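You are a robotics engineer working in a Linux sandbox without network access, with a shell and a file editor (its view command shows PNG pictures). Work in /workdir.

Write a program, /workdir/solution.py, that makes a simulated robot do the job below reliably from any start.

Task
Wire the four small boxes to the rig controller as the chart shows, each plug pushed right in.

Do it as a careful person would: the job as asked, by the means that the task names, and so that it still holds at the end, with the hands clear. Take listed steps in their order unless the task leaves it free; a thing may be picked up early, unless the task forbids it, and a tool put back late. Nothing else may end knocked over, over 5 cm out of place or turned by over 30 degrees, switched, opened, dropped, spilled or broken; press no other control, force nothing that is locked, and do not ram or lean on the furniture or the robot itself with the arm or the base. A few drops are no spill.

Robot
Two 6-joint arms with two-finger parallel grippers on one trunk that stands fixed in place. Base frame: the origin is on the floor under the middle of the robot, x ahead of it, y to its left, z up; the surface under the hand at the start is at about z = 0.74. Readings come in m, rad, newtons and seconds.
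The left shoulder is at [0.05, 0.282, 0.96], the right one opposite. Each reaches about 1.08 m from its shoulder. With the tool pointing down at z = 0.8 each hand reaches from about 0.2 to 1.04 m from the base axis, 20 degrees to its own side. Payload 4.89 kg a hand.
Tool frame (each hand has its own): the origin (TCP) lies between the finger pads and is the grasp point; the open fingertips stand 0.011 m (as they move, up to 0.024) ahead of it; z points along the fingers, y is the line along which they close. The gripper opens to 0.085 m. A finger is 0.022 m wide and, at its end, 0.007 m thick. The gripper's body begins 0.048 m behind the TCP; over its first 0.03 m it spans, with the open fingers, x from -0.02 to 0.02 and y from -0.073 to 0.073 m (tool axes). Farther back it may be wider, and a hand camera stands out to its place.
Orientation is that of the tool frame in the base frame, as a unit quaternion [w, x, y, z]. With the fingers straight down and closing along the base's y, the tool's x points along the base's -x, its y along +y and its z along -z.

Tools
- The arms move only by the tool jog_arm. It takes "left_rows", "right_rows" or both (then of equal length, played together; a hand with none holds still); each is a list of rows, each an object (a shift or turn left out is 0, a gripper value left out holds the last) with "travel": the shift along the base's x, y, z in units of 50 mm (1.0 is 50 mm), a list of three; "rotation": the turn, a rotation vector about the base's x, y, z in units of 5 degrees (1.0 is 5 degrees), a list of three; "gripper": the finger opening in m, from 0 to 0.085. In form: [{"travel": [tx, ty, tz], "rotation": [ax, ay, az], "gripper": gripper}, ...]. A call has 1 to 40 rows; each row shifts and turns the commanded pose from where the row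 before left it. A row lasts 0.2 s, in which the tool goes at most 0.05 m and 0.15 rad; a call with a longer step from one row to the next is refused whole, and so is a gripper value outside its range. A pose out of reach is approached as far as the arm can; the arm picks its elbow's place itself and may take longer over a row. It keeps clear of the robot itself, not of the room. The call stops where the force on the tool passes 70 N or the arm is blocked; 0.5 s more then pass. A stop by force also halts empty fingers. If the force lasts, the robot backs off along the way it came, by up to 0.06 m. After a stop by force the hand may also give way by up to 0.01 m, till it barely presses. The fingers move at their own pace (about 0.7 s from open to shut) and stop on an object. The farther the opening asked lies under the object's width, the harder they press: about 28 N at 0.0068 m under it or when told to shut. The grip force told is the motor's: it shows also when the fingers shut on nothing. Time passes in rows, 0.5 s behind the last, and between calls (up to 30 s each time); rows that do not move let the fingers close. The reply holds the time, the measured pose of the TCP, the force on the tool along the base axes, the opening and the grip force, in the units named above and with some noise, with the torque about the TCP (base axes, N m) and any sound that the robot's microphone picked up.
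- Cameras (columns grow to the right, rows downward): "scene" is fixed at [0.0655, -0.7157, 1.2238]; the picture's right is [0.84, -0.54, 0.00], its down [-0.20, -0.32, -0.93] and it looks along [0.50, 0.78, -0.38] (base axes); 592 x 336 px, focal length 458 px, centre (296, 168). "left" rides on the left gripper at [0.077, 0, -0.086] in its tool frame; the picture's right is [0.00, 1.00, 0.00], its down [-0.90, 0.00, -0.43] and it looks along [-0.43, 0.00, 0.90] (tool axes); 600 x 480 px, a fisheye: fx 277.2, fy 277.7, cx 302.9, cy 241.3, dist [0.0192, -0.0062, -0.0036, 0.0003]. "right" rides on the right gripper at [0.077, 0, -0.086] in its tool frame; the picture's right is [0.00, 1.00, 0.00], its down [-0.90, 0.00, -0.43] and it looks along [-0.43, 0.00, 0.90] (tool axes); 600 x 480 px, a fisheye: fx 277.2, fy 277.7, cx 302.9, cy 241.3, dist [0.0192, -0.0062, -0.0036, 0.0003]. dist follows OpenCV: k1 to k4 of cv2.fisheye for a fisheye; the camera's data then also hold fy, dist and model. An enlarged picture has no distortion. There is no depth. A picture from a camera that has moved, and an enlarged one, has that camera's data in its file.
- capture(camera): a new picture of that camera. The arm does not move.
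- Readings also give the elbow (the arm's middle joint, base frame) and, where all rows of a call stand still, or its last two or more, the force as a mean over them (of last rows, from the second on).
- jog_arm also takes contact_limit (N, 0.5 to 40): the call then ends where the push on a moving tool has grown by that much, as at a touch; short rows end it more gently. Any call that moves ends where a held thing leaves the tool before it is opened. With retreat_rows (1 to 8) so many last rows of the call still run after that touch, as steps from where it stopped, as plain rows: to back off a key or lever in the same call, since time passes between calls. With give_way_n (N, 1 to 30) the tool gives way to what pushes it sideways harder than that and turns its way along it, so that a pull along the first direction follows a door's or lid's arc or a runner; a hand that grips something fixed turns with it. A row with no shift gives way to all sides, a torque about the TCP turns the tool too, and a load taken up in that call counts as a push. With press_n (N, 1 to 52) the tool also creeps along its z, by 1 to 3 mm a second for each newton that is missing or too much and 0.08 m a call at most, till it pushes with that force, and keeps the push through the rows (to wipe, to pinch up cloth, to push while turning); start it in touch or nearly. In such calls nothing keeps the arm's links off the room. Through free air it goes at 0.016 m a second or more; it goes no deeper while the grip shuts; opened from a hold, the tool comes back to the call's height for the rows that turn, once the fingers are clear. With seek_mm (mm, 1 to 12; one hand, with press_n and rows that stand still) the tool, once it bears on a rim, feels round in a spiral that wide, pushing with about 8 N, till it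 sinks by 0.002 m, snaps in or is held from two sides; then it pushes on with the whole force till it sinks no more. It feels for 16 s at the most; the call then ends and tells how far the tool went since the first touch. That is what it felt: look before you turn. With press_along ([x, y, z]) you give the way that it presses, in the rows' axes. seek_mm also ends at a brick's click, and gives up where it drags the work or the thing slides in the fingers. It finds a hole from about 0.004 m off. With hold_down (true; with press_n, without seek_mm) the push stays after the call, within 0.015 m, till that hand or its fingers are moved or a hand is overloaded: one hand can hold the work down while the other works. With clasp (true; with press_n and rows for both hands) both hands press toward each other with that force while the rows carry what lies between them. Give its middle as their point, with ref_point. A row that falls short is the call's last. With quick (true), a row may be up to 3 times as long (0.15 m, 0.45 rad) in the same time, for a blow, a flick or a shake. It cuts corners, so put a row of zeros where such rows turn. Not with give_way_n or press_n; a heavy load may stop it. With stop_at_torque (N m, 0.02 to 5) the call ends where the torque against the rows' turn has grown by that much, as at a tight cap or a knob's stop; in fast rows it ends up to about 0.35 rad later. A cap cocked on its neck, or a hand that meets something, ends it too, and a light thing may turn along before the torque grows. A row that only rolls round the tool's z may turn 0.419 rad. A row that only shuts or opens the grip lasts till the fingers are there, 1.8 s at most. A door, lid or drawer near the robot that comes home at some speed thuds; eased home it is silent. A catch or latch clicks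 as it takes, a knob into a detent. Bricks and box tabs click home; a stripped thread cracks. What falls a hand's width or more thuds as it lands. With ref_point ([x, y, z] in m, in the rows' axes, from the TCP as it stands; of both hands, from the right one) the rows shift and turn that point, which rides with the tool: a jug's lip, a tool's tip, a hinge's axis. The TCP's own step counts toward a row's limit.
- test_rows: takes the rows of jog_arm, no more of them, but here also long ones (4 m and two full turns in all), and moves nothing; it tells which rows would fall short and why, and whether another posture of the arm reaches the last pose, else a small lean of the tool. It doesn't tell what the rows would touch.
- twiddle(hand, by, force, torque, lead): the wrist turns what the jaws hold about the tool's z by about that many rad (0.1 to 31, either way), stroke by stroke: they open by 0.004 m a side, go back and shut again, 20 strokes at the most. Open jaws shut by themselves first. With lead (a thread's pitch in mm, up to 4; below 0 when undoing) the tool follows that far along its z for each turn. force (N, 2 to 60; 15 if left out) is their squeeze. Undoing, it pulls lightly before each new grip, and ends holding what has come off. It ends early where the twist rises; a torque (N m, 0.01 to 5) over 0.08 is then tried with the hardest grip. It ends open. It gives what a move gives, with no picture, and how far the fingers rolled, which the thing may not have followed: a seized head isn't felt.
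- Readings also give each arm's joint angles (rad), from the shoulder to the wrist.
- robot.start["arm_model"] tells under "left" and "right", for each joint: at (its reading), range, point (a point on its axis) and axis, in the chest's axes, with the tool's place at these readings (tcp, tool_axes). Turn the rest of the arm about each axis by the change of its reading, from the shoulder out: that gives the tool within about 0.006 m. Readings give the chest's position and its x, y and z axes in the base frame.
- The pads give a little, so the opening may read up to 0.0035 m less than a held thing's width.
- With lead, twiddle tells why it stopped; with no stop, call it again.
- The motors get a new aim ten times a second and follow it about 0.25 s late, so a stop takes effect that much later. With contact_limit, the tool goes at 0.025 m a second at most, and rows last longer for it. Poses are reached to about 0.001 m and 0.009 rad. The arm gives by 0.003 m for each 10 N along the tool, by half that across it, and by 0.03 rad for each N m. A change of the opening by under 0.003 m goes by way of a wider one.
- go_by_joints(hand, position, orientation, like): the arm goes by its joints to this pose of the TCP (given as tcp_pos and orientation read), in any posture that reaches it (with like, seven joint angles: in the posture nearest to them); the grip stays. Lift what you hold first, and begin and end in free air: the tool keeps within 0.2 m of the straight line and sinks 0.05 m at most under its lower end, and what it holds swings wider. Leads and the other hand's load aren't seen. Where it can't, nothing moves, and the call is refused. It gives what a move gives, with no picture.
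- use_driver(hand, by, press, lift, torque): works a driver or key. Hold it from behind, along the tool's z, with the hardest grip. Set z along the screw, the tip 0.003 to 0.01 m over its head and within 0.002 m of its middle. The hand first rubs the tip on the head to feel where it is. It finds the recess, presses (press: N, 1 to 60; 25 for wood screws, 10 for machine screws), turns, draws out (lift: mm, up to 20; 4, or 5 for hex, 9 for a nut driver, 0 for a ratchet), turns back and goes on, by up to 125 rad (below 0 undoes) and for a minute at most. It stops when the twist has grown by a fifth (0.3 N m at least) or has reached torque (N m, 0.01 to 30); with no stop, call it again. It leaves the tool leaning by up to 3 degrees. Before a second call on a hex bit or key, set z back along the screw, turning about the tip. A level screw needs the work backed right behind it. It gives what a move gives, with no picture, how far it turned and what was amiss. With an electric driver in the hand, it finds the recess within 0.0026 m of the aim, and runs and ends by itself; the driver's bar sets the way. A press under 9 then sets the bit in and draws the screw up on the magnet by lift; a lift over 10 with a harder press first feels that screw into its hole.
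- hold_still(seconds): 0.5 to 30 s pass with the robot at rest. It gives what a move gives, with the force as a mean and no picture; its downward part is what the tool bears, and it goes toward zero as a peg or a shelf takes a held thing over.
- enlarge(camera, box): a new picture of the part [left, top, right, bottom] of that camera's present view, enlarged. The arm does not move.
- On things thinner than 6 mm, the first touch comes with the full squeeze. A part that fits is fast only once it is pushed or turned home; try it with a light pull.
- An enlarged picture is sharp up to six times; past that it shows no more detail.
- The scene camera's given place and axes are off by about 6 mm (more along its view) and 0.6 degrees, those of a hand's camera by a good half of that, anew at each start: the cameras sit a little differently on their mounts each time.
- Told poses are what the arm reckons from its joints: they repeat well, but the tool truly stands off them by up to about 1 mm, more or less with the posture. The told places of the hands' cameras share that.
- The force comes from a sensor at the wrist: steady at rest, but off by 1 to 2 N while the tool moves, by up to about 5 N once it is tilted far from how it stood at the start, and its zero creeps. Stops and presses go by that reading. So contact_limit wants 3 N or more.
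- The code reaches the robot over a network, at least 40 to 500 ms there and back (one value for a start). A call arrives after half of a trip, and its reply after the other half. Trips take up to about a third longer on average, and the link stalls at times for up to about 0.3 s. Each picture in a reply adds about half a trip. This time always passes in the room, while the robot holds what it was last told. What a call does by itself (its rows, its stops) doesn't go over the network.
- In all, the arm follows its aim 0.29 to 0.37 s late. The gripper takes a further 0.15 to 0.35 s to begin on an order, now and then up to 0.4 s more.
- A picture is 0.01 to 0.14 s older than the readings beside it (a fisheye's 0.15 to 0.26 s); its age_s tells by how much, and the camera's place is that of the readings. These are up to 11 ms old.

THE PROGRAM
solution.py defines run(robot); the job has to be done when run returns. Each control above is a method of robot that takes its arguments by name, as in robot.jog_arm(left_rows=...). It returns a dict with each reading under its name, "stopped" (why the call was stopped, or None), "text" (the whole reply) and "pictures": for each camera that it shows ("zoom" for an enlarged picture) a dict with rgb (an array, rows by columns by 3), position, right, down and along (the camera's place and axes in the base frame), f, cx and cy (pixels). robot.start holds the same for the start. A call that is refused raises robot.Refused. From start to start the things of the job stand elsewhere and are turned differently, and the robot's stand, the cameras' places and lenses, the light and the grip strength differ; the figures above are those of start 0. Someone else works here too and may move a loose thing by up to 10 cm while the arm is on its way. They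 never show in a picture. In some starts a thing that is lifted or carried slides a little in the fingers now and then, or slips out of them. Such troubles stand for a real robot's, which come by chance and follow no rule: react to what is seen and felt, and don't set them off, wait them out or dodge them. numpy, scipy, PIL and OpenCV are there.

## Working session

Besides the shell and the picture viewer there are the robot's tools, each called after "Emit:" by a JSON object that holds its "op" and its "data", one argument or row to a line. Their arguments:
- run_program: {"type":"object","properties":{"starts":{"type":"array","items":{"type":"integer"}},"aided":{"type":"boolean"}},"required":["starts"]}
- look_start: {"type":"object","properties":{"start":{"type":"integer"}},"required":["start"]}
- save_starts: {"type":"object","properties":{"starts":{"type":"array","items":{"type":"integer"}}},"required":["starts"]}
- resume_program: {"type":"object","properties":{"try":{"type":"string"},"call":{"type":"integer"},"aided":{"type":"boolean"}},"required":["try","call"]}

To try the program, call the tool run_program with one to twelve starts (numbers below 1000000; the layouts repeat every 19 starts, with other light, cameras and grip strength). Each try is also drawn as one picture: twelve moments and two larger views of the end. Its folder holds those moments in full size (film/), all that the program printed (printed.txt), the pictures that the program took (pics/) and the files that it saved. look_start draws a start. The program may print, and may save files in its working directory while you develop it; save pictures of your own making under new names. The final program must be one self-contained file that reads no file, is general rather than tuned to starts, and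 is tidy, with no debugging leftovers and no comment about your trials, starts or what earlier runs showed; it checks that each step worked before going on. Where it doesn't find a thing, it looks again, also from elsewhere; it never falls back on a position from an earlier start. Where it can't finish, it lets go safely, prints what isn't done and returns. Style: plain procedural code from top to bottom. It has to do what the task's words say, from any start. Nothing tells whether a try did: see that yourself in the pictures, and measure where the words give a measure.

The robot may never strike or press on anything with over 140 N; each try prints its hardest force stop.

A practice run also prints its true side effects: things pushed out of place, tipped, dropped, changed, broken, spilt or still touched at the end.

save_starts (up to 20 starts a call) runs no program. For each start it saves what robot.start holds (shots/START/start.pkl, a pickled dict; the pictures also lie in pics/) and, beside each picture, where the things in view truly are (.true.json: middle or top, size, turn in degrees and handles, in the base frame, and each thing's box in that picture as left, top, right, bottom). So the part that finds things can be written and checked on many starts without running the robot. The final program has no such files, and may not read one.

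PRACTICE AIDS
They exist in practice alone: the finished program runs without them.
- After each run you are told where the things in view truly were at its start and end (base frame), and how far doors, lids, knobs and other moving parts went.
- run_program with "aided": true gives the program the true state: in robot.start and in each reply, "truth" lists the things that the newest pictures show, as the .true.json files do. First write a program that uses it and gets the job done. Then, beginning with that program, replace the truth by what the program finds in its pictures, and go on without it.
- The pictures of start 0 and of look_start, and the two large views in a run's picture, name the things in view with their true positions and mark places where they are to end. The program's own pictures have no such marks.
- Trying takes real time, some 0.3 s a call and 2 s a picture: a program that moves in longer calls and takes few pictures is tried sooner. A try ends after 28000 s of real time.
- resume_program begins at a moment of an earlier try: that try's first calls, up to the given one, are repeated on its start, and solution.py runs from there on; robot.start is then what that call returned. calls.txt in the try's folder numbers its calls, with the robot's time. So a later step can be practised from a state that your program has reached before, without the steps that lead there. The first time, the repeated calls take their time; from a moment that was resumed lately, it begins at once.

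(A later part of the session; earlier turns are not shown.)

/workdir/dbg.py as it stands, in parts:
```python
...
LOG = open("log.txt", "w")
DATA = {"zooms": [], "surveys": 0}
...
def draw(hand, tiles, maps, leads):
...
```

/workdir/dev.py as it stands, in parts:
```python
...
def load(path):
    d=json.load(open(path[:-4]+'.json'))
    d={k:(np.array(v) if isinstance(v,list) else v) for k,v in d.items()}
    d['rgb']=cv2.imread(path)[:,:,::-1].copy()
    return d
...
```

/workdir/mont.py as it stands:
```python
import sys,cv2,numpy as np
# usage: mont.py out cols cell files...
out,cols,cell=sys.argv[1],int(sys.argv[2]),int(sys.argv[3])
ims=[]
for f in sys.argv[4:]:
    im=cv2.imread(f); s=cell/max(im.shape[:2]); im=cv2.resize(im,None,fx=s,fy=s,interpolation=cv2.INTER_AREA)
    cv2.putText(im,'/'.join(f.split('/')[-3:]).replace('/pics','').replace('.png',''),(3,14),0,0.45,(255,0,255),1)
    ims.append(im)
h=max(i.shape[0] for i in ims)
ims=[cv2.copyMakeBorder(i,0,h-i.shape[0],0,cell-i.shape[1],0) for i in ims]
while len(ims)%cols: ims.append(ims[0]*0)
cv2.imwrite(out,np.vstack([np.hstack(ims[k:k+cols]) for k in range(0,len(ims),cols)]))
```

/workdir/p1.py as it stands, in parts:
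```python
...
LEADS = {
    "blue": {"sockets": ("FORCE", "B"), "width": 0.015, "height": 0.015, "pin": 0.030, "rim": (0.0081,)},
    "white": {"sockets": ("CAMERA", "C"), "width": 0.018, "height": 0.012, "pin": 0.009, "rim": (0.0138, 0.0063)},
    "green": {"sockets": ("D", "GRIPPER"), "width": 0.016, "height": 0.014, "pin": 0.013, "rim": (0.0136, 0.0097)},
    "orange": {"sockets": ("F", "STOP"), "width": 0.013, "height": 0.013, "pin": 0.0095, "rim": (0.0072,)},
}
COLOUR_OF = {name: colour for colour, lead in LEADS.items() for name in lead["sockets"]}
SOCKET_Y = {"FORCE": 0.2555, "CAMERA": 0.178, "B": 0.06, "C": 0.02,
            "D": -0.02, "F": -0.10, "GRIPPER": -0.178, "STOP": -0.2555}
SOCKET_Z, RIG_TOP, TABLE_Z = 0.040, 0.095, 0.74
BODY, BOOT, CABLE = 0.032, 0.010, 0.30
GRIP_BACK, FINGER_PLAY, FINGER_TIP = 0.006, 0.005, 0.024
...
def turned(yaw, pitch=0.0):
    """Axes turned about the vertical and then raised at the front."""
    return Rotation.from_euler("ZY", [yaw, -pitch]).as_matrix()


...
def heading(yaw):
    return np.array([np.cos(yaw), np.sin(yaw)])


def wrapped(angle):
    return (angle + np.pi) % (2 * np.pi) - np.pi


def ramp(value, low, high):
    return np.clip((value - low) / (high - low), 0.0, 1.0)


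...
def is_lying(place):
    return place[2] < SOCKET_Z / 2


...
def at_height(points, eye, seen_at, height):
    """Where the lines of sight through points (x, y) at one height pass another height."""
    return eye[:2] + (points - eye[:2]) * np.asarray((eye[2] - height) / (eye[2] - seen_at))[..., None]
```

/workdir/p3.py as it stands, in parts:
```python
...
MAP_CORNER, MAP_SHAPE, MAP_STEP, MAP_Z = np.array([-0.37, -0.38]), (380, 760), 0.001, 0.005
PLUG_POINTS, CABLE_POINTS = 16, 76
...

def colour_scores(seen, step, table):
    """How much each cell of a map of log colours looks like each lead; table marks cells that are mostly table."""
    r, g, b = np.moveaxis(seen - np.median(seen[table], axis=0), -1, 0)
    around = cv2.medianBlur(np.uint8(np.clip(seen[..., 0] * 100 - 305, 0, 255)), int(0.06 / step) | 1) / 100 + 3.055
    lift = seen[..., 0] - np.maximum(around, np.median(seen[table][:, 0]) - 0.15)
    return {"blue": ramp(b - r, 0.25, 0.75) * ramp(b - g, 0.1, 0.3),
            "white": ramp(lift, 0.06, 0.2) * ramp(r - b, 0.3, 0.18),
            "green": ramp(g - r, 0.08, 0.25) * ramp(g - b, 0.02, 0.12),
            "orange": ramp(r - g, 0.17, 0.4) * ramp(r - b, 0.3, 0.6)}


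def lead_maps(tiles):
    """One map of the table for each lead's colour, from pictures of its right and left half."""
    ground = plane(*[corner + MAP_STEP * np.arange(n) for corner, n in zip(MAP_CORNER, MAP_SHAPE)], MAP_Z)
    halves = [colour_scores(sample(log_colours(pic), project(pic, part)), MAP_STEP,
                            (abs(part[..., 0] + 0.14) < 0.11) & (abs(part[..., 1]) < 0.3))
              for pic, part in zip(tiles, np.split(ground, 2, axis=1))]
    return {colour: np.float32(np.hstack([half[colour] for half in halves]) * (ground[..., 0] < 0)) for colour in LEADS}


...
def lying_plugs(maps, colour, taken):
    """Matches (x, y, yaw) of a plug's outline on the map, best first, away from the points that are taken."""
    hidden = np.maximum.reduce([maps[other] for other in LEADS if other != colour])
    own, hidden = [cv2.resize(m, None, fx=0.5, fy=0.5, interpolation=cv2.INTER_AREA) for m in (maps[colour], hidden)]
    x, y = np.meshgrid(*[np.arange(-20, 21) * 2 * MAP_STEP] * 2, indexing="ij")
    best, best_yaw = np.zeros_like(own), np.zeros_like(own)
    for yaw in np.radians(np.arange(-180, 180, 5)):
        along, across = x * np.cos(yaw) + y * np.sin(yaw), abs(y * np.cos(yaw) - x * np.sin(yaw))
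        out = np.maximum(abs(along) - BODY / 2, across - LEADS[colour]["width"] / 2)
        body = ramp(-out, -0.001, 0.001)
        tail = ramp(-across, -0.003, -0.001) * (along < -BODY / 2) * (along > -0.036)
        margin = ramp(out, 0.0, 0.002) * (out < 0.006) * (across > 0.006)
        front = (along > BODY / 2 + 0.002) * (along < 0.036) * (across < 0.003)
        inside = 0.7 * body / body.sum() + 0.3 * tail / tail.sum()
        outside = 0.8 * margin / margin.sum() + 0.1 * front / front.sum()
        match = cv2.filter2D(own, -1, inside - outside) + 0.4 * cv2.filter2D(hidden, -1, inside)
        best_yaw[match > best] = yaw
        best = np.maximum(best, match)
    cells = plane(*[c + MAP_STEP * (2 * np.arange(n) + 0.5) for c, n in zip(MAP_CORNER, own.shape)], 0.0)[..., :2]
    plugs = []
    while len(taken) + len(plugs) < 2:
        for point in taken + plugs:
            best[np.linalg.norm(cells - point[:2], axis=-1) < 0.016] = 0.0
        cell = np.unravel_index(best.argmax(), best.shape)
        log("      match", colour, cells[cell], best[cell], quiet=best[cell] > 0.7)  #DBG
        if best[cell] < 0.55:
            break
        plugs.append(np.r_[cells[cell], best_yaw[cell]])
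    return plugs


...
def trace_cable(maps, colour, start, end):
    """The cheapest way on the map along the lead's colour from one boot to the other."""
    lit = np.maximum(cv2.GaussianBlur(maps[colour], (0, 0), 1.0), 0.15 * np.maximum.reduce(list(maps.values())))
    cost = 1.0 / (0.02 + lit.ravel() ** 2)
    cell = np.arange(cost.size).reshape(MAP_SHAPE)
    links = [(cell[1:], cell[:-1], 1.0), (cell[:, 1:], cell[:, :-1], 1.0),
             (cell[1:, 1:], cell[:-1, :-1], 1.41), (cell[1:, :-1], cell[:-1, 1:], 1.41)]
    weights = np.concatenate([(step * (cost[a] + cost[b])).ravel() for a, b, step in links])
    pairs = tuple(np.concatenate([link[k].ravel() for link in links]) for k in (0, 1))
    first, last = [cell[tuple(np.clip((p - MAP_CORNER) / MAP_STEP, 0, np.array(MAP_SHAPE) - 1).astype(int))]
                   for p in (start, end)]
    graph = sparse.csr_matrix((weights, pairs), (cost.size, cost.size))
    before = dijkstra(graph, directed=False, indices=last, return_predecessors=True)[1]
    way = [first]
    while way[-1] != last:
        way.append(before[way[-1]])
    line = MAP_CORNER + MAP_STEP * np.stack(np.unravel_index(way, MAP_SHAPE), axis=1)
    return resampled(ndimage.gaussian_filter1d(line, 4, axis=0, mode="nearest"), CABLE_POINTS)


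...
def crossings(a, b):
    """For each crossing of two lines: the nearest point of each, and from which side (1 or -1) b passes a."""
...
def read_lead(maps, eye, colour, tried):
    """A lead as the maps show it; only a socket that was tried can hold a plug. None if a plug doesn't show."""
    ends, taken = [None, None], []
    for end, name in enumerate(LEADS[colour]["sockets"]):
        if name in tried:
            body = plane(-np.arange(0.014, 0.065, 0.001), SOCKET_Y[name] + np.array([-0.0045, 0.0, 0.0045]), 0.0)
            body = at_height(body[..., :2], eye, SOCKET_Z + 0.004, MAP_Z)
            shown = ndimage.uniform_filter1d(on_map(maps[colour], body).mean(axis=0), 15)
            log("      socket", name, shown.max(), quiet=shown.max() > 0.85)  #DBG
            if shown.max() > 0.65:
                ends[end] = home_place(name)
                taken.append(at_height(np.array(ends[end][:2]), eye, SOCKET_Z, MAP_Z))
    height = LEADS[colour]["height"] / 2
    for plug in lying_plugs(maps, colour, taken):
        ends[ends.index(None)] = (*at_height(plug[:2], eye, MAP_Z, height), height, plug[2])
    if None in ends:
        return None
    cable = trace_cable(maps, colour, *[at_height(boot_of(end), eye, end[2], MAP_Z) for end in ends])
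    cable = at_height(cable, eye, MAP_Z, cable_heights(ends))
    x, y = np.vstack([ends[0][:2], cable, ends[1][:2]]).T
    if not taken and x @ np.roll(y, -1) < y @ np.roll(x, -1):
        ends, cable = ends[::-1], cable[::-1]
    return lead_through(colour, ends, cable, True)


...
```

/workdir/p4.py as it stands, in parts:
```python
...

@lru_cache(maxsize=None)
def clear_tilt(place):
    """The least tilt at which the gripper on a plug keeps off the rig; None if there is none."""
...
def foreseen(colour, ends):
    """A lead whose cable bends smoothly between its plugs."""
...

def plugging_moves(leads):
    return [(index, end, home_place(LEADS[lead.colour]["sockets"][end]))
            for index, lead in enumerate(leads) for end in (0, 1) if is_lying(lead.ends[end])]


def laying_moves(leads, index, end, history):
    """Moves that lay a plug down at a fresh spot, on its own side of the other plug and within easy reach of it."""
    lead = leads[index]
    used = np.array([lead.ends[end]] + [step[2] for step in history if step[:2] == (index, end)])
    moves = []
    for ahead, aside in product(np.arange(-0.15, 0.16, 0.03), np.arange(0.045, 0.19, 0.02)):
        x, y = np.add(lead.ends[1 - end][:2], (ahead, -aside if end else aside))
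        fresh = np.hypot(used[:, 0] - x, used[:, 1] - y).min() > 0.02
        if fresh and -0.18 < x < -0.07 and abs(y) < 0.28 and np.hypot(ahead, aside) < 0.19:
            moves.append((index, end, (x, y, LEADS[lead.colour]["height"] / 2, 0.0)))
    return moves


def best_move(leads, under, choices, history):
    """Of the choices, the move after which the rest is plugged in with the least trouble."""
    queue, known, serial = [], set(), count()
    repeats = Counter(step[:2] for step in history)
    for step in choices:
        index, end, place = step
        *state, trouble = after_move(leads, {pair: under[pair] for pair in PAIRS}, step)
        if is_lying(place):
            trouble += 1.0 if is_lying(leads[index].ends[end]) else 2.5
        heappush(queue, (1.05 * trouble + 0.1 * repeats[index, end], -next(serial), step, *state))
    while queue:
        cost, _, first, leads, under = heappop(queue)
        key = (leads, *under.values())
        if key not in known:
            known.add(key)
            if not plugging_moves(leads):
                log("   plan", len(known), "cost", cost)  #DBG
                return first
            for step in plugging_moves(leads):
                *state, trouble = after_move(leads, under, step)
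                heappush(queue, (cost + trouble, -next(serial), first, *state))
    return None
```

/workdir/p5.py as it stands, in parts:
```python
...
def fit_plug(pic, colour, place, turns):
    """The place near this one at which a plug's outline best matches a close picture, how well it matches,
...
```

View /workdir/v/a.png

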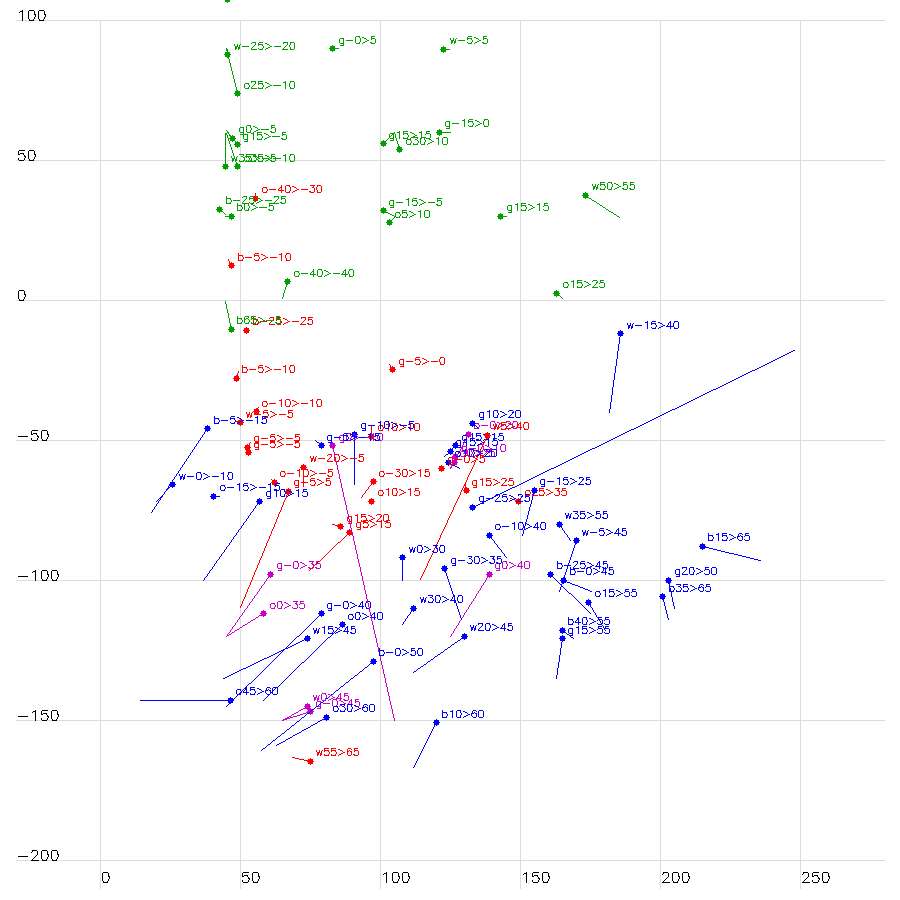

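```bash
cd /workdir
python summ.py runs/008_start5 | cut -c1-330 | tail -7; python mont.py v/a.png 3 500 runs/008_start10/s00.jpg runs/008_start10/s11.jpg runs/008_start10/s13.jpg runs/008_start0/s06.jpg runs/008_start1/s00.jpg runs/008_start12/s11.jpg
```

```text
7 b[(-132,263,-5),(-124,215,5)] w[(-72,48,0),in]L87 g[(-100,-27,-15),(-147,-73,-5)] o[in,in] c0.1 => g1 high o16.0 snap gap1.0 {socket B 0.0} {socket CAMERA 0.0} {match green [-0.0835, -0.0235] 0.6529}
8 b[(-124,215,5),(-132,265,-5)]L101 w[(-70,50,10),in]L89 g[(-84,-23,25),in] o[in,in] g>o-1 c0.0 => g0 high o16.0 touch(z78) c1.1 {socket B 0.0} {socket CAMERA 0.0} {socket D 0.0019}
9 b[(-124,215,5),(-130,263,-5)]L101 w[(-68,50,25),in]L77 g[(-58,-39,15),in] o[in,in] g>o-1 c0.0 => b0 high o15.2 JOGF [-1.0, 0.3, -0.2] 0.0148 ['went: [0.0057, 0.0001, 0.0013]', 'stopped in row 3 (left hand): it sank and bears aga short6.6242 snap gap0.0 {socket B 0.0} {socket CAMERA 0.0} {socket D 0.0026}
10 b[in,(-66,307,-5)] w[(-68,50,25),in] g[(-58,-39,15),in] o[in,in] g>w-1 w>g+1 g>o-1 c8.7 => w0 o17.9 snap gap1.5 {socket B 0.0} {socket D 0.0}
11 b[in,(-66,305,-5)] w[in,in] g[(-98,56,70),in] o[in,in] g>w-1 g>o-1 c1.5 => g0 high o16.0 HELD [1.5, -0.5, 0.8] 0.0 tilt 86 thick 18 snap gap0.0 {socket B 0.0}
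12 b[in,(-68,305,-5)] w[in,in] g[in,in] o[in,in] g>o-1 c0.2 => b1 high o14.8 JOGF [-1.0, -0.1, 0.0] 0.0148 ['went: [0.0159, -0.0001, 0.0015]', 'stopped in row 3 (left hand): it sank and bears ag short2.0814 snap gap-0.5
13 b[in,in]L292 w[in,in] g[in,in] o[in,in] b>w-1 g>o-1 gap0.0 gap1.5 gap-0.5 gap3.5 gap-0.5 gap-0.5 gap0.0 gap-1.0
```

View /workdir/v/a.png

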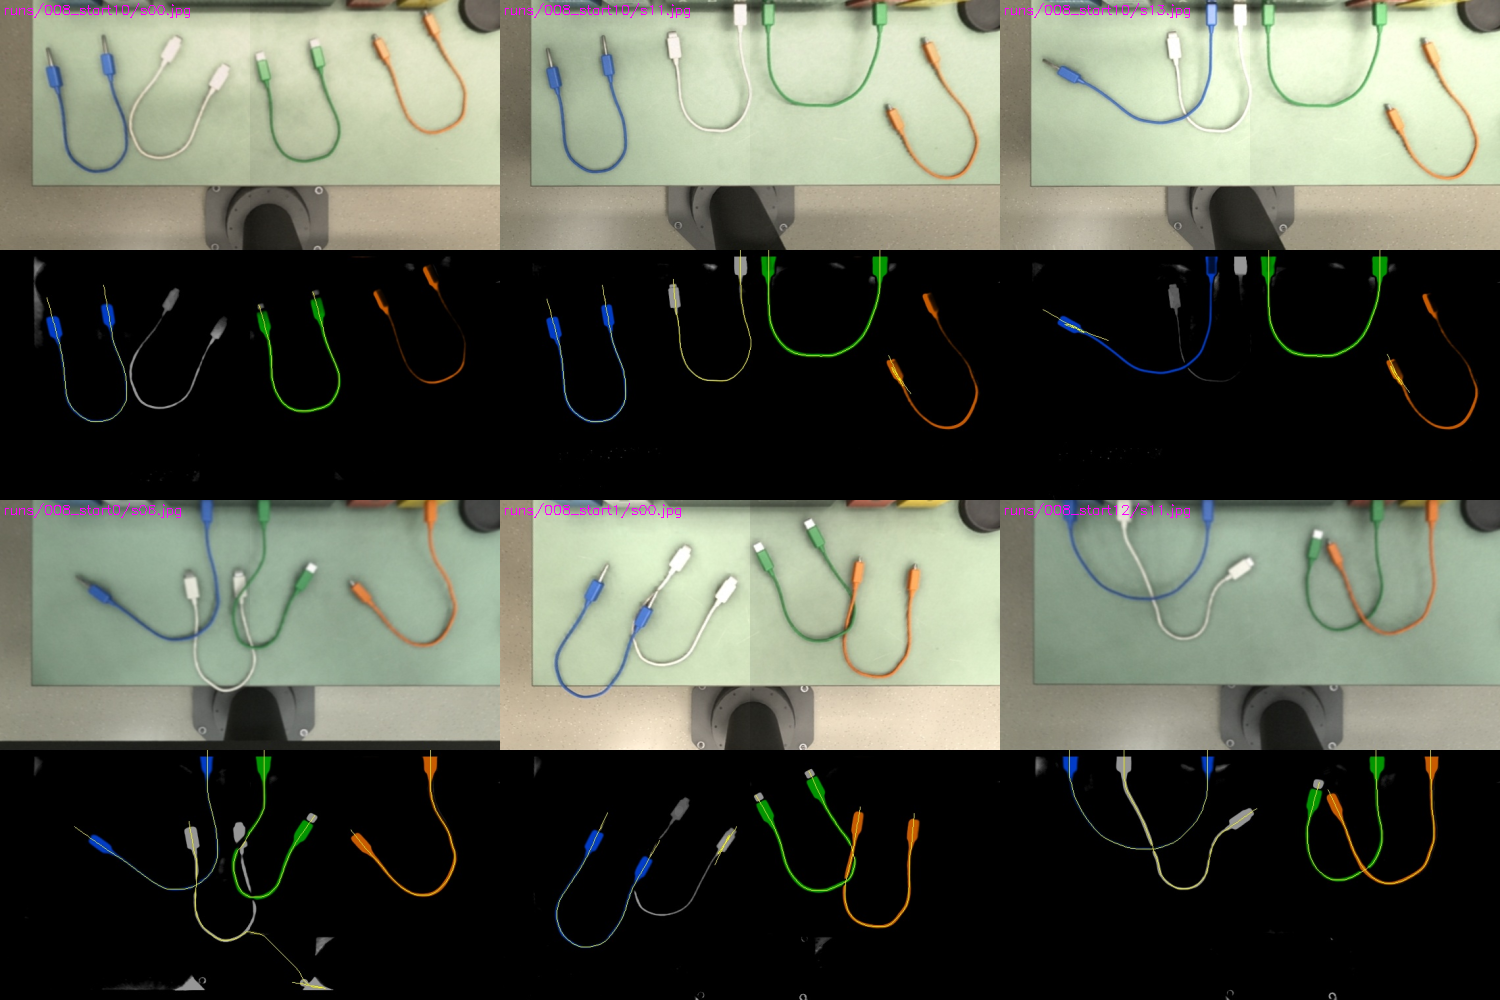

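```bash
cd /workdir && python - <<'E'
s=open('p3.py').read()
a=s.index('def colour_scores'); b=s.index('def lead_maps')
s=s[:a]+'''def colour_scores(seen, step, table):
    """How much each cell of a map of log colours looks like each lead; table marks cells that are mostly table.
    A lead ends where its tint falls to half of the strongest nearby, so glare and shade matter little."""
    def square(size):
        return np.ones((int(size / step) | 1,) * 2, np.uint8)

    r, g, b = np.moveaxis(seen - np.median(seen[table], axis=0), -1, 0)
    usual = cv2.medianBlur(np.uint8(np.clip(r * 100 + 150, 0, 255)), len(square(0.06))) / 100 - 1.495
    wide = cv2.morphologyEx(r, cv2.MORPH_OPEN, square(0.028))
    bright = r - np.maximum(np.maximum(usual, wide), -0.15)
    tints = {"blue": (np.minimum(b - r, 2.5 * (b - g)), 0.5),
             "white": (np.minimum(bright, 4 * np.minimum(r - g, b - g + 0.06)), 0.14),
             "green": (np.minimum(g - r, 2.5 * (g - b)), 0.22),
             "orange": (np.minimum(r - g, 2.5 * (g - b)), 0.26)}
    return {colour: np.float32(ramp(tint / np.maximum(cv2.dilate(tint, square(0.007)), least), 0.3, 0.6))
            for colour, (tint, least) in tints.items()}


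'''+s[b:]
s=s.replace('''    return {colour: np.float32(np.hstack([half[colour] for half in halves]) * (ground[..., 0] < 0)) for colour in LEADS}''','''    return {colour: np.hstack([half[colour] for half in halves]) * (ground[..., 0] < 0) for colour in LEADS}''')
s=s.replace('''    """Matches (x, y, yaw) of a plug's outline on the map, best first, away from the points that are taken."""''','''    """The best matches (x, y, yaw) of a plug's outline on the map, apart from those that are already taken."""''')
s=s.replace('''    plugs = []
    while len(taken) + len(plugs) < 2:
        for point in taken + plugs:
            best[np.linalg.norm(cells - point[:2], axis=-1) < 0.016] = 0.0
''','''    best[cells[..., 0] < -0.29] = 0.0
    plugs = []
    while len(taken) + len(plugs) < 2:
        for plug in taken + plugs:
            along, across = np.moveaxis((cells - plug[:2]) @ turned(plug[2])[:2, :2], -1, 0)
            best[(abs(along + 0.004) < 0.034) & (abs(across) < 0.012)] = 0.0
''')
s=s.replace("taken.append(at_height(np.array(ends[end][:2]), eye, SOCKET_Z, MAP_Z))","taken.append(np.r_[at_height(np.array(ends[end][:2]), eye, SOCKET_Z, MAP_Z), 0.0])")
s=s.replace("if best[cell] < 0.55:","if best[cell] < 0.5:")
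s=s.replace("cost = 1.0 / (0.02 + lit.ravel() ** 2)","cost = 1.0 / (0.005 + lit.ravel() ** 2)")
s=s.replace("0.15 * np.maximum.reduce(list(maps.values())))","0.2 * np.maximum.reduce(list(maps.values())))")
open('p3.py','w').write(s)
E
cat > off.py <<'E'
import os,pickle,time,sys,glob
src=''.join(open('/workdir/'+p).read() for p in ('p1.py','dbg.py','p2.py','p3.py','p4.py','p5.py'))
os.chdir('/workdir/v'); exec(src); LOG=sys.stdout; os.chdir('/workdir')
def zooms(run):
    Z=pickle.load(open(run+'/data.pkl','rb'))['zooms']; F=sorted(glob.glob(run+'/pics/*_zoom.png'),key=lambda f:int(os.path.basename(f).split('_')[0]))
    for z,f in zip(Z,F): z['file']=f
    return [z for z in Z if 'file' in z]
def rgb(z): return dict(z,rgb=cv2.imread(z['file'])[...,::-1])
def runs(tags): return sorted(sum([glob.glob(f'runs/{t}*') for t in tags],[]))
E
cat > t_sur.py <<'E'
exec(open('off.py').read())
every=int(os.environ.get('EVERY',3)); n=0; worst=[]
log0=log
for r in runs(sys.argv[1:]):
    Z=[z for z in zooms(r) if z['who']=='survey']
    for k in range(int(os.environ.get('FROM',0)),len(Z)//2,every):
        tiles=[rgb(z) for z in Z[2*k:2*k+2]]; T={(t[0],*np.round(t[1],3)):t for z in tiles for t in z['truth']}.values()
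        tried={nm for nm in SOCKET_Y for t in T if t[0]==COLOUR_OF[nm] and t[1][2]>0.03 and abs(t[1][1]-SOCKET_Y[nm])<0.005}
        msgs=[]; log=lambda *a,quiet=False: None if quiet else msgs.append(' '.join(str(np.round(x,2)) if not isinstance(x,str) else x.strip() for x in a))
        maps=lead_maps(tiles); eye=tiles[0]['position']; leads=[read_lead(maps,eye,c,tried) for c in LEADS]
        for c,l in zip(LEADS,leads):
            if l is None: msgs.append('MISS '+c); continue
            L=np.linalg.norm(np.diff(l.line[PLUG_POINTS:-PLUG_POINTS,:3],axis=0),axis=1).sum()
            if not 0.29<L<0.325: msgs.append(f'{c} L{L:.3f}')
            for e in l.ends:
                ts=[t for t in T if t[0]==c]
                if len(ts)<2: continue
                d,a=min((np.linalg.norm(t[1][:3]-e[:3])*1000,abs(np.degrees(wrapped(t[1][3]-e[3])))) for t in ts); worst.append((d,a))
                if d>7 or a>9: msgs.append(f'{c} err {d:.0f} {a:.0f}')
        if msgs:
            print(r[5:],k,msgs); os.chdir('v'); DATA['surveys']=n; log=lambda *a,**k:0; draw(SimpleNamespace(reply={'t':0}),tiles,maps,leads); os.chdir('..'); n+=1
print(len(worst),np.percentile(worst,[50,90,99],axis=0).round(1).tolist())
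E
cat > t_fit.py <<'E'
exec(open('off.py').read())
for who in ('take','seen_gap'):
  R={c:[] for c in LEADS}
  for r in runs(sys.argv[1:]):
    for z in zooms(r):
        if z['who']==who and 'place' in z:
            c=z['colour']; f,m,cl=fit_plug(rgb(z),c,z['place'],np.radians(np.arange(-16,17)) if who=='take' else [0.0])
            ts=[t for t in z['truth'] if t[0]==c]
            if not ts: continue
            t=min(ts,key=lambda t:np.linalg.norm(t[1][:3]-f[:3])); d=(t[1][:3]-f[:3])@turned(f[3])*1000; a=np.degrees(wrapped(t[1][3]-f[3]))
            R[c].append((d[0],d[1],a,m,cl))
            if abs(d[0])>2.5 or abs(d[1])>2.5 or abs(a)>3 or m<0.65: print(who,z['file'][5:],c,d.round(1),round(a),round(float(m),2))
  for c in R: print(who,c,len(R[c]),np.mean(R[c],0).round(2),np.std(R[c],0).round(2)[:4],np.min(R[c],0)[3].round(2))
E
python t_sur.py 008 & python t_fit.py 008; wait
```

```text
take 008_start0/pics/362_zoom.png white [-0.8  1.   0.6] -2 0.63
take 008_start12/pics/343_zoom.png green [ 0.  -2.6  1. ] 0 0.79
take 008_start12/pics/362_zoom.png white [ 0.2  0.9 -0.7] 0 0.63
take 008_start12/pics/429_zoom.png orange [-0.3 -2.5  0.5] 2 0.86
take 008_start12/pics/513_zoom.png orange [ 2.7 -1.9  0.5] 0 0.86
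take 008_start18/pics/110_zoom.png orange [3.2 0.5 0.1] 1 0.87
take 008_start18/pics/138_zoom.png orange [ 3.  -0.4  0.1] 1 0.85
take 008_start18/pics/164_zoom.png green [3.  1.1 0.6] 0 0.83
take 008_start4/pics/111_zoom.png white [0.7 0.3 0.4] -1 0.62
take 008_start4/pics/130_zoom.png white [0.3 0.3 0.4] 2 0.61
take 008_start4/pics/202_zoom.png green [2.6 1.5 0.8] 1 0.78
take blue 22 [ 0.12  0.3  -0.    0.8   0.09] [0.58 0.52 0.9  0.01] 0.78
take white 24 [ 0.28  0.27 -0.42  0.72  0.  ] [0.5  0.4  1.04 0.07] 0.61
take green 34 [ 0.9  -0.15  0.03  0.8   0.24] [1.   1.26 1.01 0.03] 0.69
take orange 25 [ 0.75 -0.08  0.6   0.85  0.08] [1.31 1.42 0.75 0.03] 0.76
seen_gap 008_start10/pics/224_zoom.png white [3.6 1.2 2.1] 0 0.74
seen_gap 008_start18/pics/181_zoom.png green [ 4.1 -1.   1.6] 0 0.77
seen_gap 008_start18/pics/206_zoom.png green [2.7 0.  1.6] 0 0.8
seen_gap 008_start4/pics/193_zoom.png orange [2.5 2.2 1.8] 0 0.74
seen_gap 008_start4/pics/218_zoom.png green [2.5 2.2 1.8] 0 0.76
seen_gap 008_start4/pics/366_zoom.png white [ 2.4 -0.   1.4] 0 0.64
seen_gap blue 27 [0.47 0.03 0.   0.79 0.19] [0.45 0.45 0.   0.02] 0.75
seen_gap white 27 [ 1.94  0.37 -0.22  0.72  0.  ] [0.52 0.41 0.63 0.04] 0.64
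seen_gap green 29 [ 1.31  0.07 -0.03  0.78  0.14] [0.91 1.11 0.18 0.02] 0.74
seen_gap orange 25 [0.79 0.03 0.   0.79 0.  ] [1.03 1.21 0.   0.03] 0.74
008_start0 6 ['match white [-0.12  0.01] 0.66']
008_start10 3 ['orange err 41 174']
008_start10 12 ['match orange [-0.07 -0.27] 0.69', 'white L0.269']
008_start5 3 ['white L0.075']
344 [[2.3, 1.0], [4.2, 3.0], [5.7, 5.0]]
```

```bash
cd /workdir && grep -h -A1 "^rig" runs/008_*/log.txt | grep -v "^--" | paste - - | sed -E 's/([0-9]\.[0-9])[0-9]{3}([],])/\1\2/g; s/origin.*//' ; grep -h origin runs/008_*/log.txt | paste - - ; python mont.py v/a.png 3 500 v/s01.jpg v/s02.jpg v/s03.jpg
```

```text
rig left 10 [-5.5, 2.9, -0.6, 7.0, 1.1, 1.5, 0.5, 2.93, 2.3, -6.3] [0.3, 1.5]	   
rig right 11 [-7.3, 2.3, -0.2, 7.3, -0.5, -0.6, 2.3, 2.8, 3.1, -2.3] [0.4, 1.1]	   
rig left 10 [-3.6, 2.6, -0.8, -0.6, 4.9, 1.6, -7.8, 0.7, 2.4, 1.6] [0.4, 1.9]	   
rig right 11 [-4.3, 3.1, 0.6, 1.416, 0.4, 2.7, -2.4, -1.4, -1.3, 0.0] [0.3, 1.2]	   
rig left 9 [-4.7, -3.7, -1.1, -7.1, -3.5, -3.2, 5.9, 2.615, 1.5, 5.4] [0.4, 2.6]	   
rig right 11 [-5.2, -1.8, 0.3, -3.116, 3.3, 0.6, -4.5, 1.3, 1.0, 5.8] [0.4, 1.5]	   
rig left 10 [-4.171, 0.6, 0.7, 2.6, -3.8, 0.2, 0.2, -1.0, 1.157, 1.7] [0.4, 1.6]	   
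rig right 11 [-3.5, 3.1, -1.0, 7.6, 0.3, -0.5, -2.0, -0.8, 1.0, -4.3] [0.2, 1.4]	   
rig left 9 [-3.6, 2.6, 0.1, 1.4, -4.7, -0.9, 8.0, -3.1, -0.3, -0.1] [0.5, 2.0]	   
rig right 11 [-4.8, 2.9, -0.165, 2.6, -1.1, 1.1, 0.0, 1.3, 3.4, -1.1] [0.3, 1.4]	   
rig left 10 [-5.408, -3.2, -0.7, -0.1, 3.3, 0.3, -3.6, 2.2, 1.3, -0.3] [0.3, 1.5]	   
rig right 11 [-8.2, -2.5, -0.6, 0.488, 0.5, 0.5, 3.5, 1.3, 3.8, -0.2] [0.4, 2.4]	   
rig left 10 [-4.2, 0.9, -0.3, -2.203, -1.8, 2.1, -1.8, -0.1, 3.059, -0.4] [0.3, 1.2]	   
rig right 11 [-6.0, -0.6, -0.7, 2.9, 5.9, -1.3, -12.1, 0.8, 4.5, -4.5] [0.3, 3.0]	   
rig left 10 [-7.4, 1.1, -0.2, -2.9, 0.7, -1.8, 3.0, -1.2, 1.205, 3.2] [0.3, 0.8]	   
rig right 11 [-7.1, -0.6, 0.395, -0.5, 2.7, 1.2, -2.1, -0.1, 0.7, -4.1] [0.4, 2.0]	   
   origin [0.5229, 0.015, 0.7394]	   origin [0.5211, 0.0144, 0.7398]
   origin [0.5724, 0.0147, 0.7392]	   origin [0.5717, 0.0151, 0.7407]
   origin [0.5713, 0.0642, 0.7389]	   origin [0.5708, 0.0661, 0.7403]
   origin [0.5719, 0.1147, 0.7407]	   origin [0.5725, 0.1172, 0.739]
   origin [0.5229, 0.0146, 0.7402]	   origin [0.5216, 0.0149, 0.7398]
   origin [0.5726, 0.0147, 0.7392]	   origin [0.5698, 0.0155, 0.7394]
   origin [0.5222, 0.065, 0.7396]	   origin [0.5205, 0.0634, 0.7392]
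   origin [0.4715, 0.0652, 0.7397]	   origin [0.4717, 0.0634, 0.7404]
```

View /workdir/v/a.png

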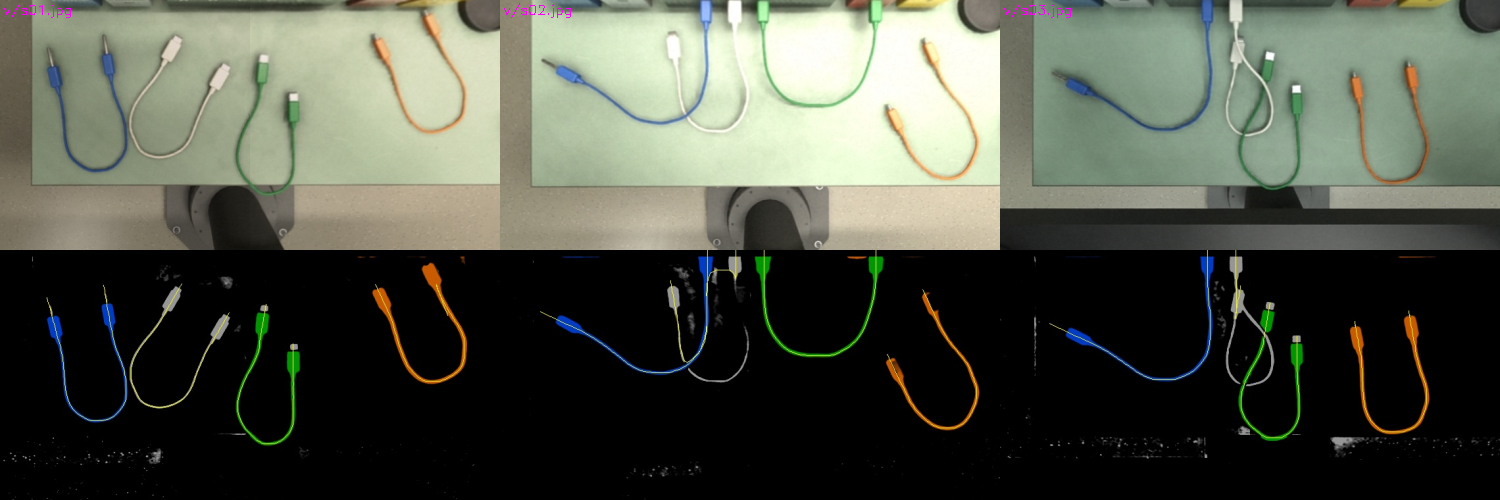

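```bash
cd /workdir && python - <<'E'
s=open('p3.py').read()
a=s.index('    r, g, b = np.moveaxis(seen - np.median'); b=s.index('def lead_maps')
s=s[:a]+'''    level = np.median(seen[table], axis=0)
    r, g, b = np.moveaxis(seen - level, -1, 0)
    light = (r + b) / 2
    usual = cv2.medianBlur(np.uint8(np.clip(light * 100 + 150, 0, 255)), len(square(0.06))) / 100 - 1.495
    around = np.maximum(np.maximum(usual, cv2.morphologyEx(light, cv2.MORPH_OPEN, square(0.028))), -0.15)
    headroom = np.log(263) - level[::2].mean() - around
    tints = {"blue": (np.minimum(b - r, 2.5 * (b - g)), 0.45),
             "white": (np.minimum(light - around, 4 * (np.minimum(r, b + 0.06) - g)), np.clip(0.5 * headroom, 0.06, 0.18)),
             "green": (np.minimum(g - r, 2.5 * (g - b)), 0.18),
             "orange": (np.minimum(r - g, 2.5 * (g - b)), 0.22)}
    return {colour: np.float32(ramp(tint / np.maximum(cv2.dilate(tint, square(0.007)), least), 0.35, 0.65))
            for colour, (tint, least) in tints.items()}


'''+s[b:]
s=s.replace("body = ramp(-out, -0.001, 0.001)\n","body = ramp(-out, -0.001, 0.001) * (1 + (across > 0.0035))\n")
s=s.replace("margin = ramp(out, 0.0, 0.002) * (out < 0.006) * (across > 0.006)","margin = ramp(out, 0.001, 0.003) * (out < 0.007) * (across > 0.006)")
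open('p3.py','w').write(s)

s=open('p4.py').read()
a=s.index('@lru_cache(maxsize=None)\ndef moved'); b=s.index('def plugging_moves')
s=s[:a]+'''def beside(anchor, end, ahead, aside, height):
    """The place of a loose plug so far ahead and aside of the lead's other plug, turned as its cable turns it."""
    side = -1 if end else 1
    splay = np.radians(250 * aside + 500 * max(-ahead, 0.05) - 40)
    x, y = anchor[:2] + ahead * heading(anchor[3]) + side * aside * heading(anchor[3] + np.pi / 2)
    return x, y, height, anchor[3] + side * splay


@lru_cache(maxsize=None)
def moved(lead, end, place):
    """The lead once one end is taken to a place: a loose other end is dragged if far off, and springs outward."""
    other = lead.ends[1 - end]
    if is_lying(other):
        ahead, aside, _ = np.subtract(other[:3], place[:3]) @ turned(place[3]) * [1, 1 if end else -1, 0]
        ahead, aside = np.array([ahead, aside]) * min(1.0, 0.22 / np.hypot(ahead, aside))
        spring = 0.5 * max(-0.6 * ahead - aside, 0.0)
        other = beside(place, 1 - end, ahead + spring, aside + spring, other[2])
    return foreseen(lead.colour, (other, place) if end else (place, other))


@lru_cache(maxsize=None)
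def room_beside(colour, place, lead):
    """How near a lead's raised parts, and its flat lying parts, come to a plug and the open fingers round it."""
    line = lead.line
    if place in lead.ends:
        line = line[:-PLUG_POINTS - 12] if lead.ends.index(place) else line[PLUG_POINTS + 12:]
    x, y, z, half = line.T
    cos, sin = heading(place[3])
    along, across = (x - place[0]) * cos + (y - place[1]) * sin, abs((y - place[1]) * cos - (x - place[0]) * sin)
    width, pin = LEADS[colour]["width"], LEADS[colour]["pin"]
    span = width / 2 + FINGER_PLAY + 0.007 + 0.4 * np.maximum(z - place[2] - 0.02, 0.0)
    gaps = np.minimum(np.maximum(abs(along + GRIP_BACK) - 0.012, across - span),
                      np.maximum(abs(along - pin / 2) - (BODY + pin) / 2 + 0.003, across)) - half
    flat = (z < 0.0035) & lead.seen
    return gaps[~flat & (z > place[2] - 0.015)].min(initial=1.0), gaps[flat & is_lying(place)].min(initial=1.0)


def crowding(colour, place, lead, certain):
    """The trouble that a lead is likely to make for fingers at a place."""
    raised, flat = room_beside(colour, place, lead)
    margin = 0.008 if certain or not is_lying(place) else 0.02
    return 3.0 * min(max(1 - raised / margin, 0.0), 1.2) ** 2 + 0.2 * (flat < 0.003) + 8.0 * (certain and raised < 0.002)


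@lru_cache(maxsize=None)
def winding(a, b):
    """The signed count of two leads' crossings."""
    return sum(side for _, _, side in crossings(*[np.vstack([lead.line[:-1:3], lead.line[-1]]) for lead in (a, b)]))


def after_move(leads, under, step):
    """The leads and crossings after a move, and the trouble it risks, counted in extra moves. A carried plug passes
    over all else, so its lead stays under what it was under; leads that each pass under the other are knotted."""
    index, end, place = step
    lead, colour = leads[index], leads[index].colour
    start, new = lead.ends[end], moved(lead, end, place)
    trouble = 3.0 * (clear_tilt(start) is None) + 0.3 * (abs(start[3]) > 1.2) + crowding(colour, start, lead, lead.seen)
    under = dict(under)
    for k, other in enumerate(leads):
        if k != index:
            trouble += crowding(colour, start, other, lead.seen and other.seen) + crowding(colour, place, other, other.seen)
            beneath, total = under[colour, other.colour], winding(new, other) if index < k else winding(other, new)
            under[other.colour, colour] = total - beneath
            trouble += 0.1 * (beneath != 0 and any(map(is_lying, other.ends)))
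            if beneath and total != beneath:
                trouble += 0.5 if any(map(is_lying, new.ends + other.ends)) else 8.0
    return leads[:index] + (new,) + leads[index + 1:], under, trouble


'''+s[b:]
a=s.index('def laying_moves'); b=s.index('def best_move')
s=s[:a]+'''def laying_moves(leads, index, end, history):
    """Moves that lay a plug down at a fresh spot from which its cable won't pull or spring it away."""
    lead, other = leads[index], leads[index].ends[1 - end]
    used = np.array([lead.ends[end]] + [step[2] for step in history if step[:2] == (index, end)])
    moves = []
    for ahead, aside in product(np.arange(-0.08 if is_lying(other) else -0.14, 0.07, 0.02), np.arange(0.05, 0.2, 0.02)):
        place = beside(other, end, ahead, aside, LEADS[lead.colour]["height"] / 2)
        at_ease = aside > -0.7 * ahead and np.hypot(ahead, aside) < 0.21 and abs(place[3]) < 1.1
        fresh = np.linalg.norm(used[:, :2] - place[:2], axis=1).min() > 0.015
        if at_ease and fresh and -0.2 < place[0] < -0.04 - LEADS[lead.colour]["pin"] and abs(place[1]) < 0.28:
            moves.append((index, end, place))
    return moves


'''+s[b:]
open('p4.py','w').write(s)
E
cat > t_pred.py <<'E'
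exec(open('off.py').read())
log=lambda *a,**k:0
out=[];n=0;ims=[]
for r in runs(sys.argv[1:]):
    Z=[z for z in zooms(r) if z['who']=='survey']; S=[]
    if os.path.exists(r+'/leads.pkl'): S=pickle.load(open(r+'/leads.pkl','rb'))
    else:
      for k in range(len(Z)//2):
        tiles=[rgb(z) for z in Z[2*k:2*k+2]]; T={(t[0],*np.round(t[1],3)):t for z in tiles for t in z['truth']}.values()
        tried={nm for nm in SOCKET_Y for t in T if t[0]==COLOUR_OF[nm] and t[1][2]>0.03 and abs(t[1][1]-SOCKET_Y[nm])<0.005}
        maps=lead_maps(tiles); eye=tiles[0]['position']; S.append([read_lead(maps,eye,c,tried) for c in LEADS])
      pickle.dump(S,open(r+'/leads.pkl','wb'))
    L=lambda l:np.linalg.norm(np.diff(l.line[PLUG_POINTS:-PLUG_POINTS,:3],axis=0),axis=1).sum()
    for A,B in zip(S,S[1:]):
        for a,b in zip(A,B):
            if a is None or b is None or min(L(a),L(b))<0.28: continue
            for e in (0,1):
                if is_lying(a.ends[e]) and not is_lying(b.ends[e]):
                    p=moved(a,e,b.ends[e]); d=lambda p:np.linalg.norm(b.line[:,None,:2]-p.line[None,:,:2],axis=-1).min(1).max()*1000
                    out.append((is_lying(a.ends[1-e]),d(p),d(foreseen(b.colour,b.ends)),1000*np.linalg.norm(np.subtract(p.ends[1-e],b.ends[1-e])[:2]),abs(np.degrees(p.ends[1-e][3]-b.ends[1-e][3]))))
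                    if len(ims)<32 and (is_lying(a.ends[1-e]) or len(out)%4==0):
                        im=np.full((200,200,3),255,np.uint8); y0=(b.ends[0][1]+b.ends[1][1])/2
                        for l,c in ((a,(200,200,200)),(p,(0,0,255)),(b,(0,0,0))): cv2.polylines(im,[np.int32(np.c_[100-(l.line[:,1]-y0)*600,10-l.line[:,0]*600])],False,c,1,cv2.LINE_AA)
                        ims.append(im)
out=np.array(out)
for k in (1,0): print(k,(out[:,0]==k).sum(),np.percentile(out[out[:,0]==k,1:],[50,80,95],axis=0).round(0).tolist())
while len(ims)%8: ims.append(ims[0]*0)
cv2.imwrite('v/a.png',np.vstack([np.hstack(ims[k:k+8]) for k in range(0,len(ims),8)]))
E
(EVERY=2 python t_sur.py 008; python t_fit.py 008 | grep -v zoom) & python t_pred.py 008; wait
```

```text
008_start0 6 ['match white [-0.12  0.01] 0.6']
008_start1 8 ['white err 7 2']
008_start10 12 ['match orange [-0.07 -0.27] 0.64']
008_start10 14 ['match orange [-0.07 -0.28] 0.62']
008_start5 2 ['white L0.074']
008_start5 4 ['white L0.045', 'white err 2 165']
008_start5 8 ['match green [-0.09 -0.03] 0.63']
488 [[2.3, 1.0], [4.0, 3.0], [5.6, 5.0]]
take blue 22 [0.14 0.28 0.09 0.79 0.09] [0.55 0.53 0.9  0.02] 0.76
take white 24 [ 0.39  0.34 -0.54  0.66  0.  ] [0.48 0.42 1.26 0.06] 0.56
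take green 34 [ 0.98 -0.12  0.12  0.78  0.12] [0.98 1.24 1.05 0.03] 0.68
take orange 25 [ 0.75 -0.06  0.64  0.85  0.08] [1.33 1.44 0.89 0.02] 0.8
seen_gap blue 27 [0.44 0.07 0.   0.78 0.04] [0.52 0.43 0.   0.01] 0.75
seen_gap white 27 [ 2.07  0.44 -0.22  0.68  0.  ] [0.48 0.41 0.63 0.04] 0.6
seen_gap green 29 [ 1.32  0.1  -0.03  0.76  0.07] [0.89 1.08 0.18 0.02] 0.7
seen_gap orange 25 [0.81 0.03 0.   0.79 0.  ] [1.02 1.21 0.   0.03] 0.74
1 37 [[26.0, 25.0, 12.0, 10.0], [45.0, 46.0, 21.0, 15.0], [60.0, 58.0, 50.0, 20.0]]
0 28 [[7.0, 7.0, 0.0, 0.0], [9.0, 9.0, 0.0, 0.0], [31.0, 31.0, 0.0, 0.0]]
```

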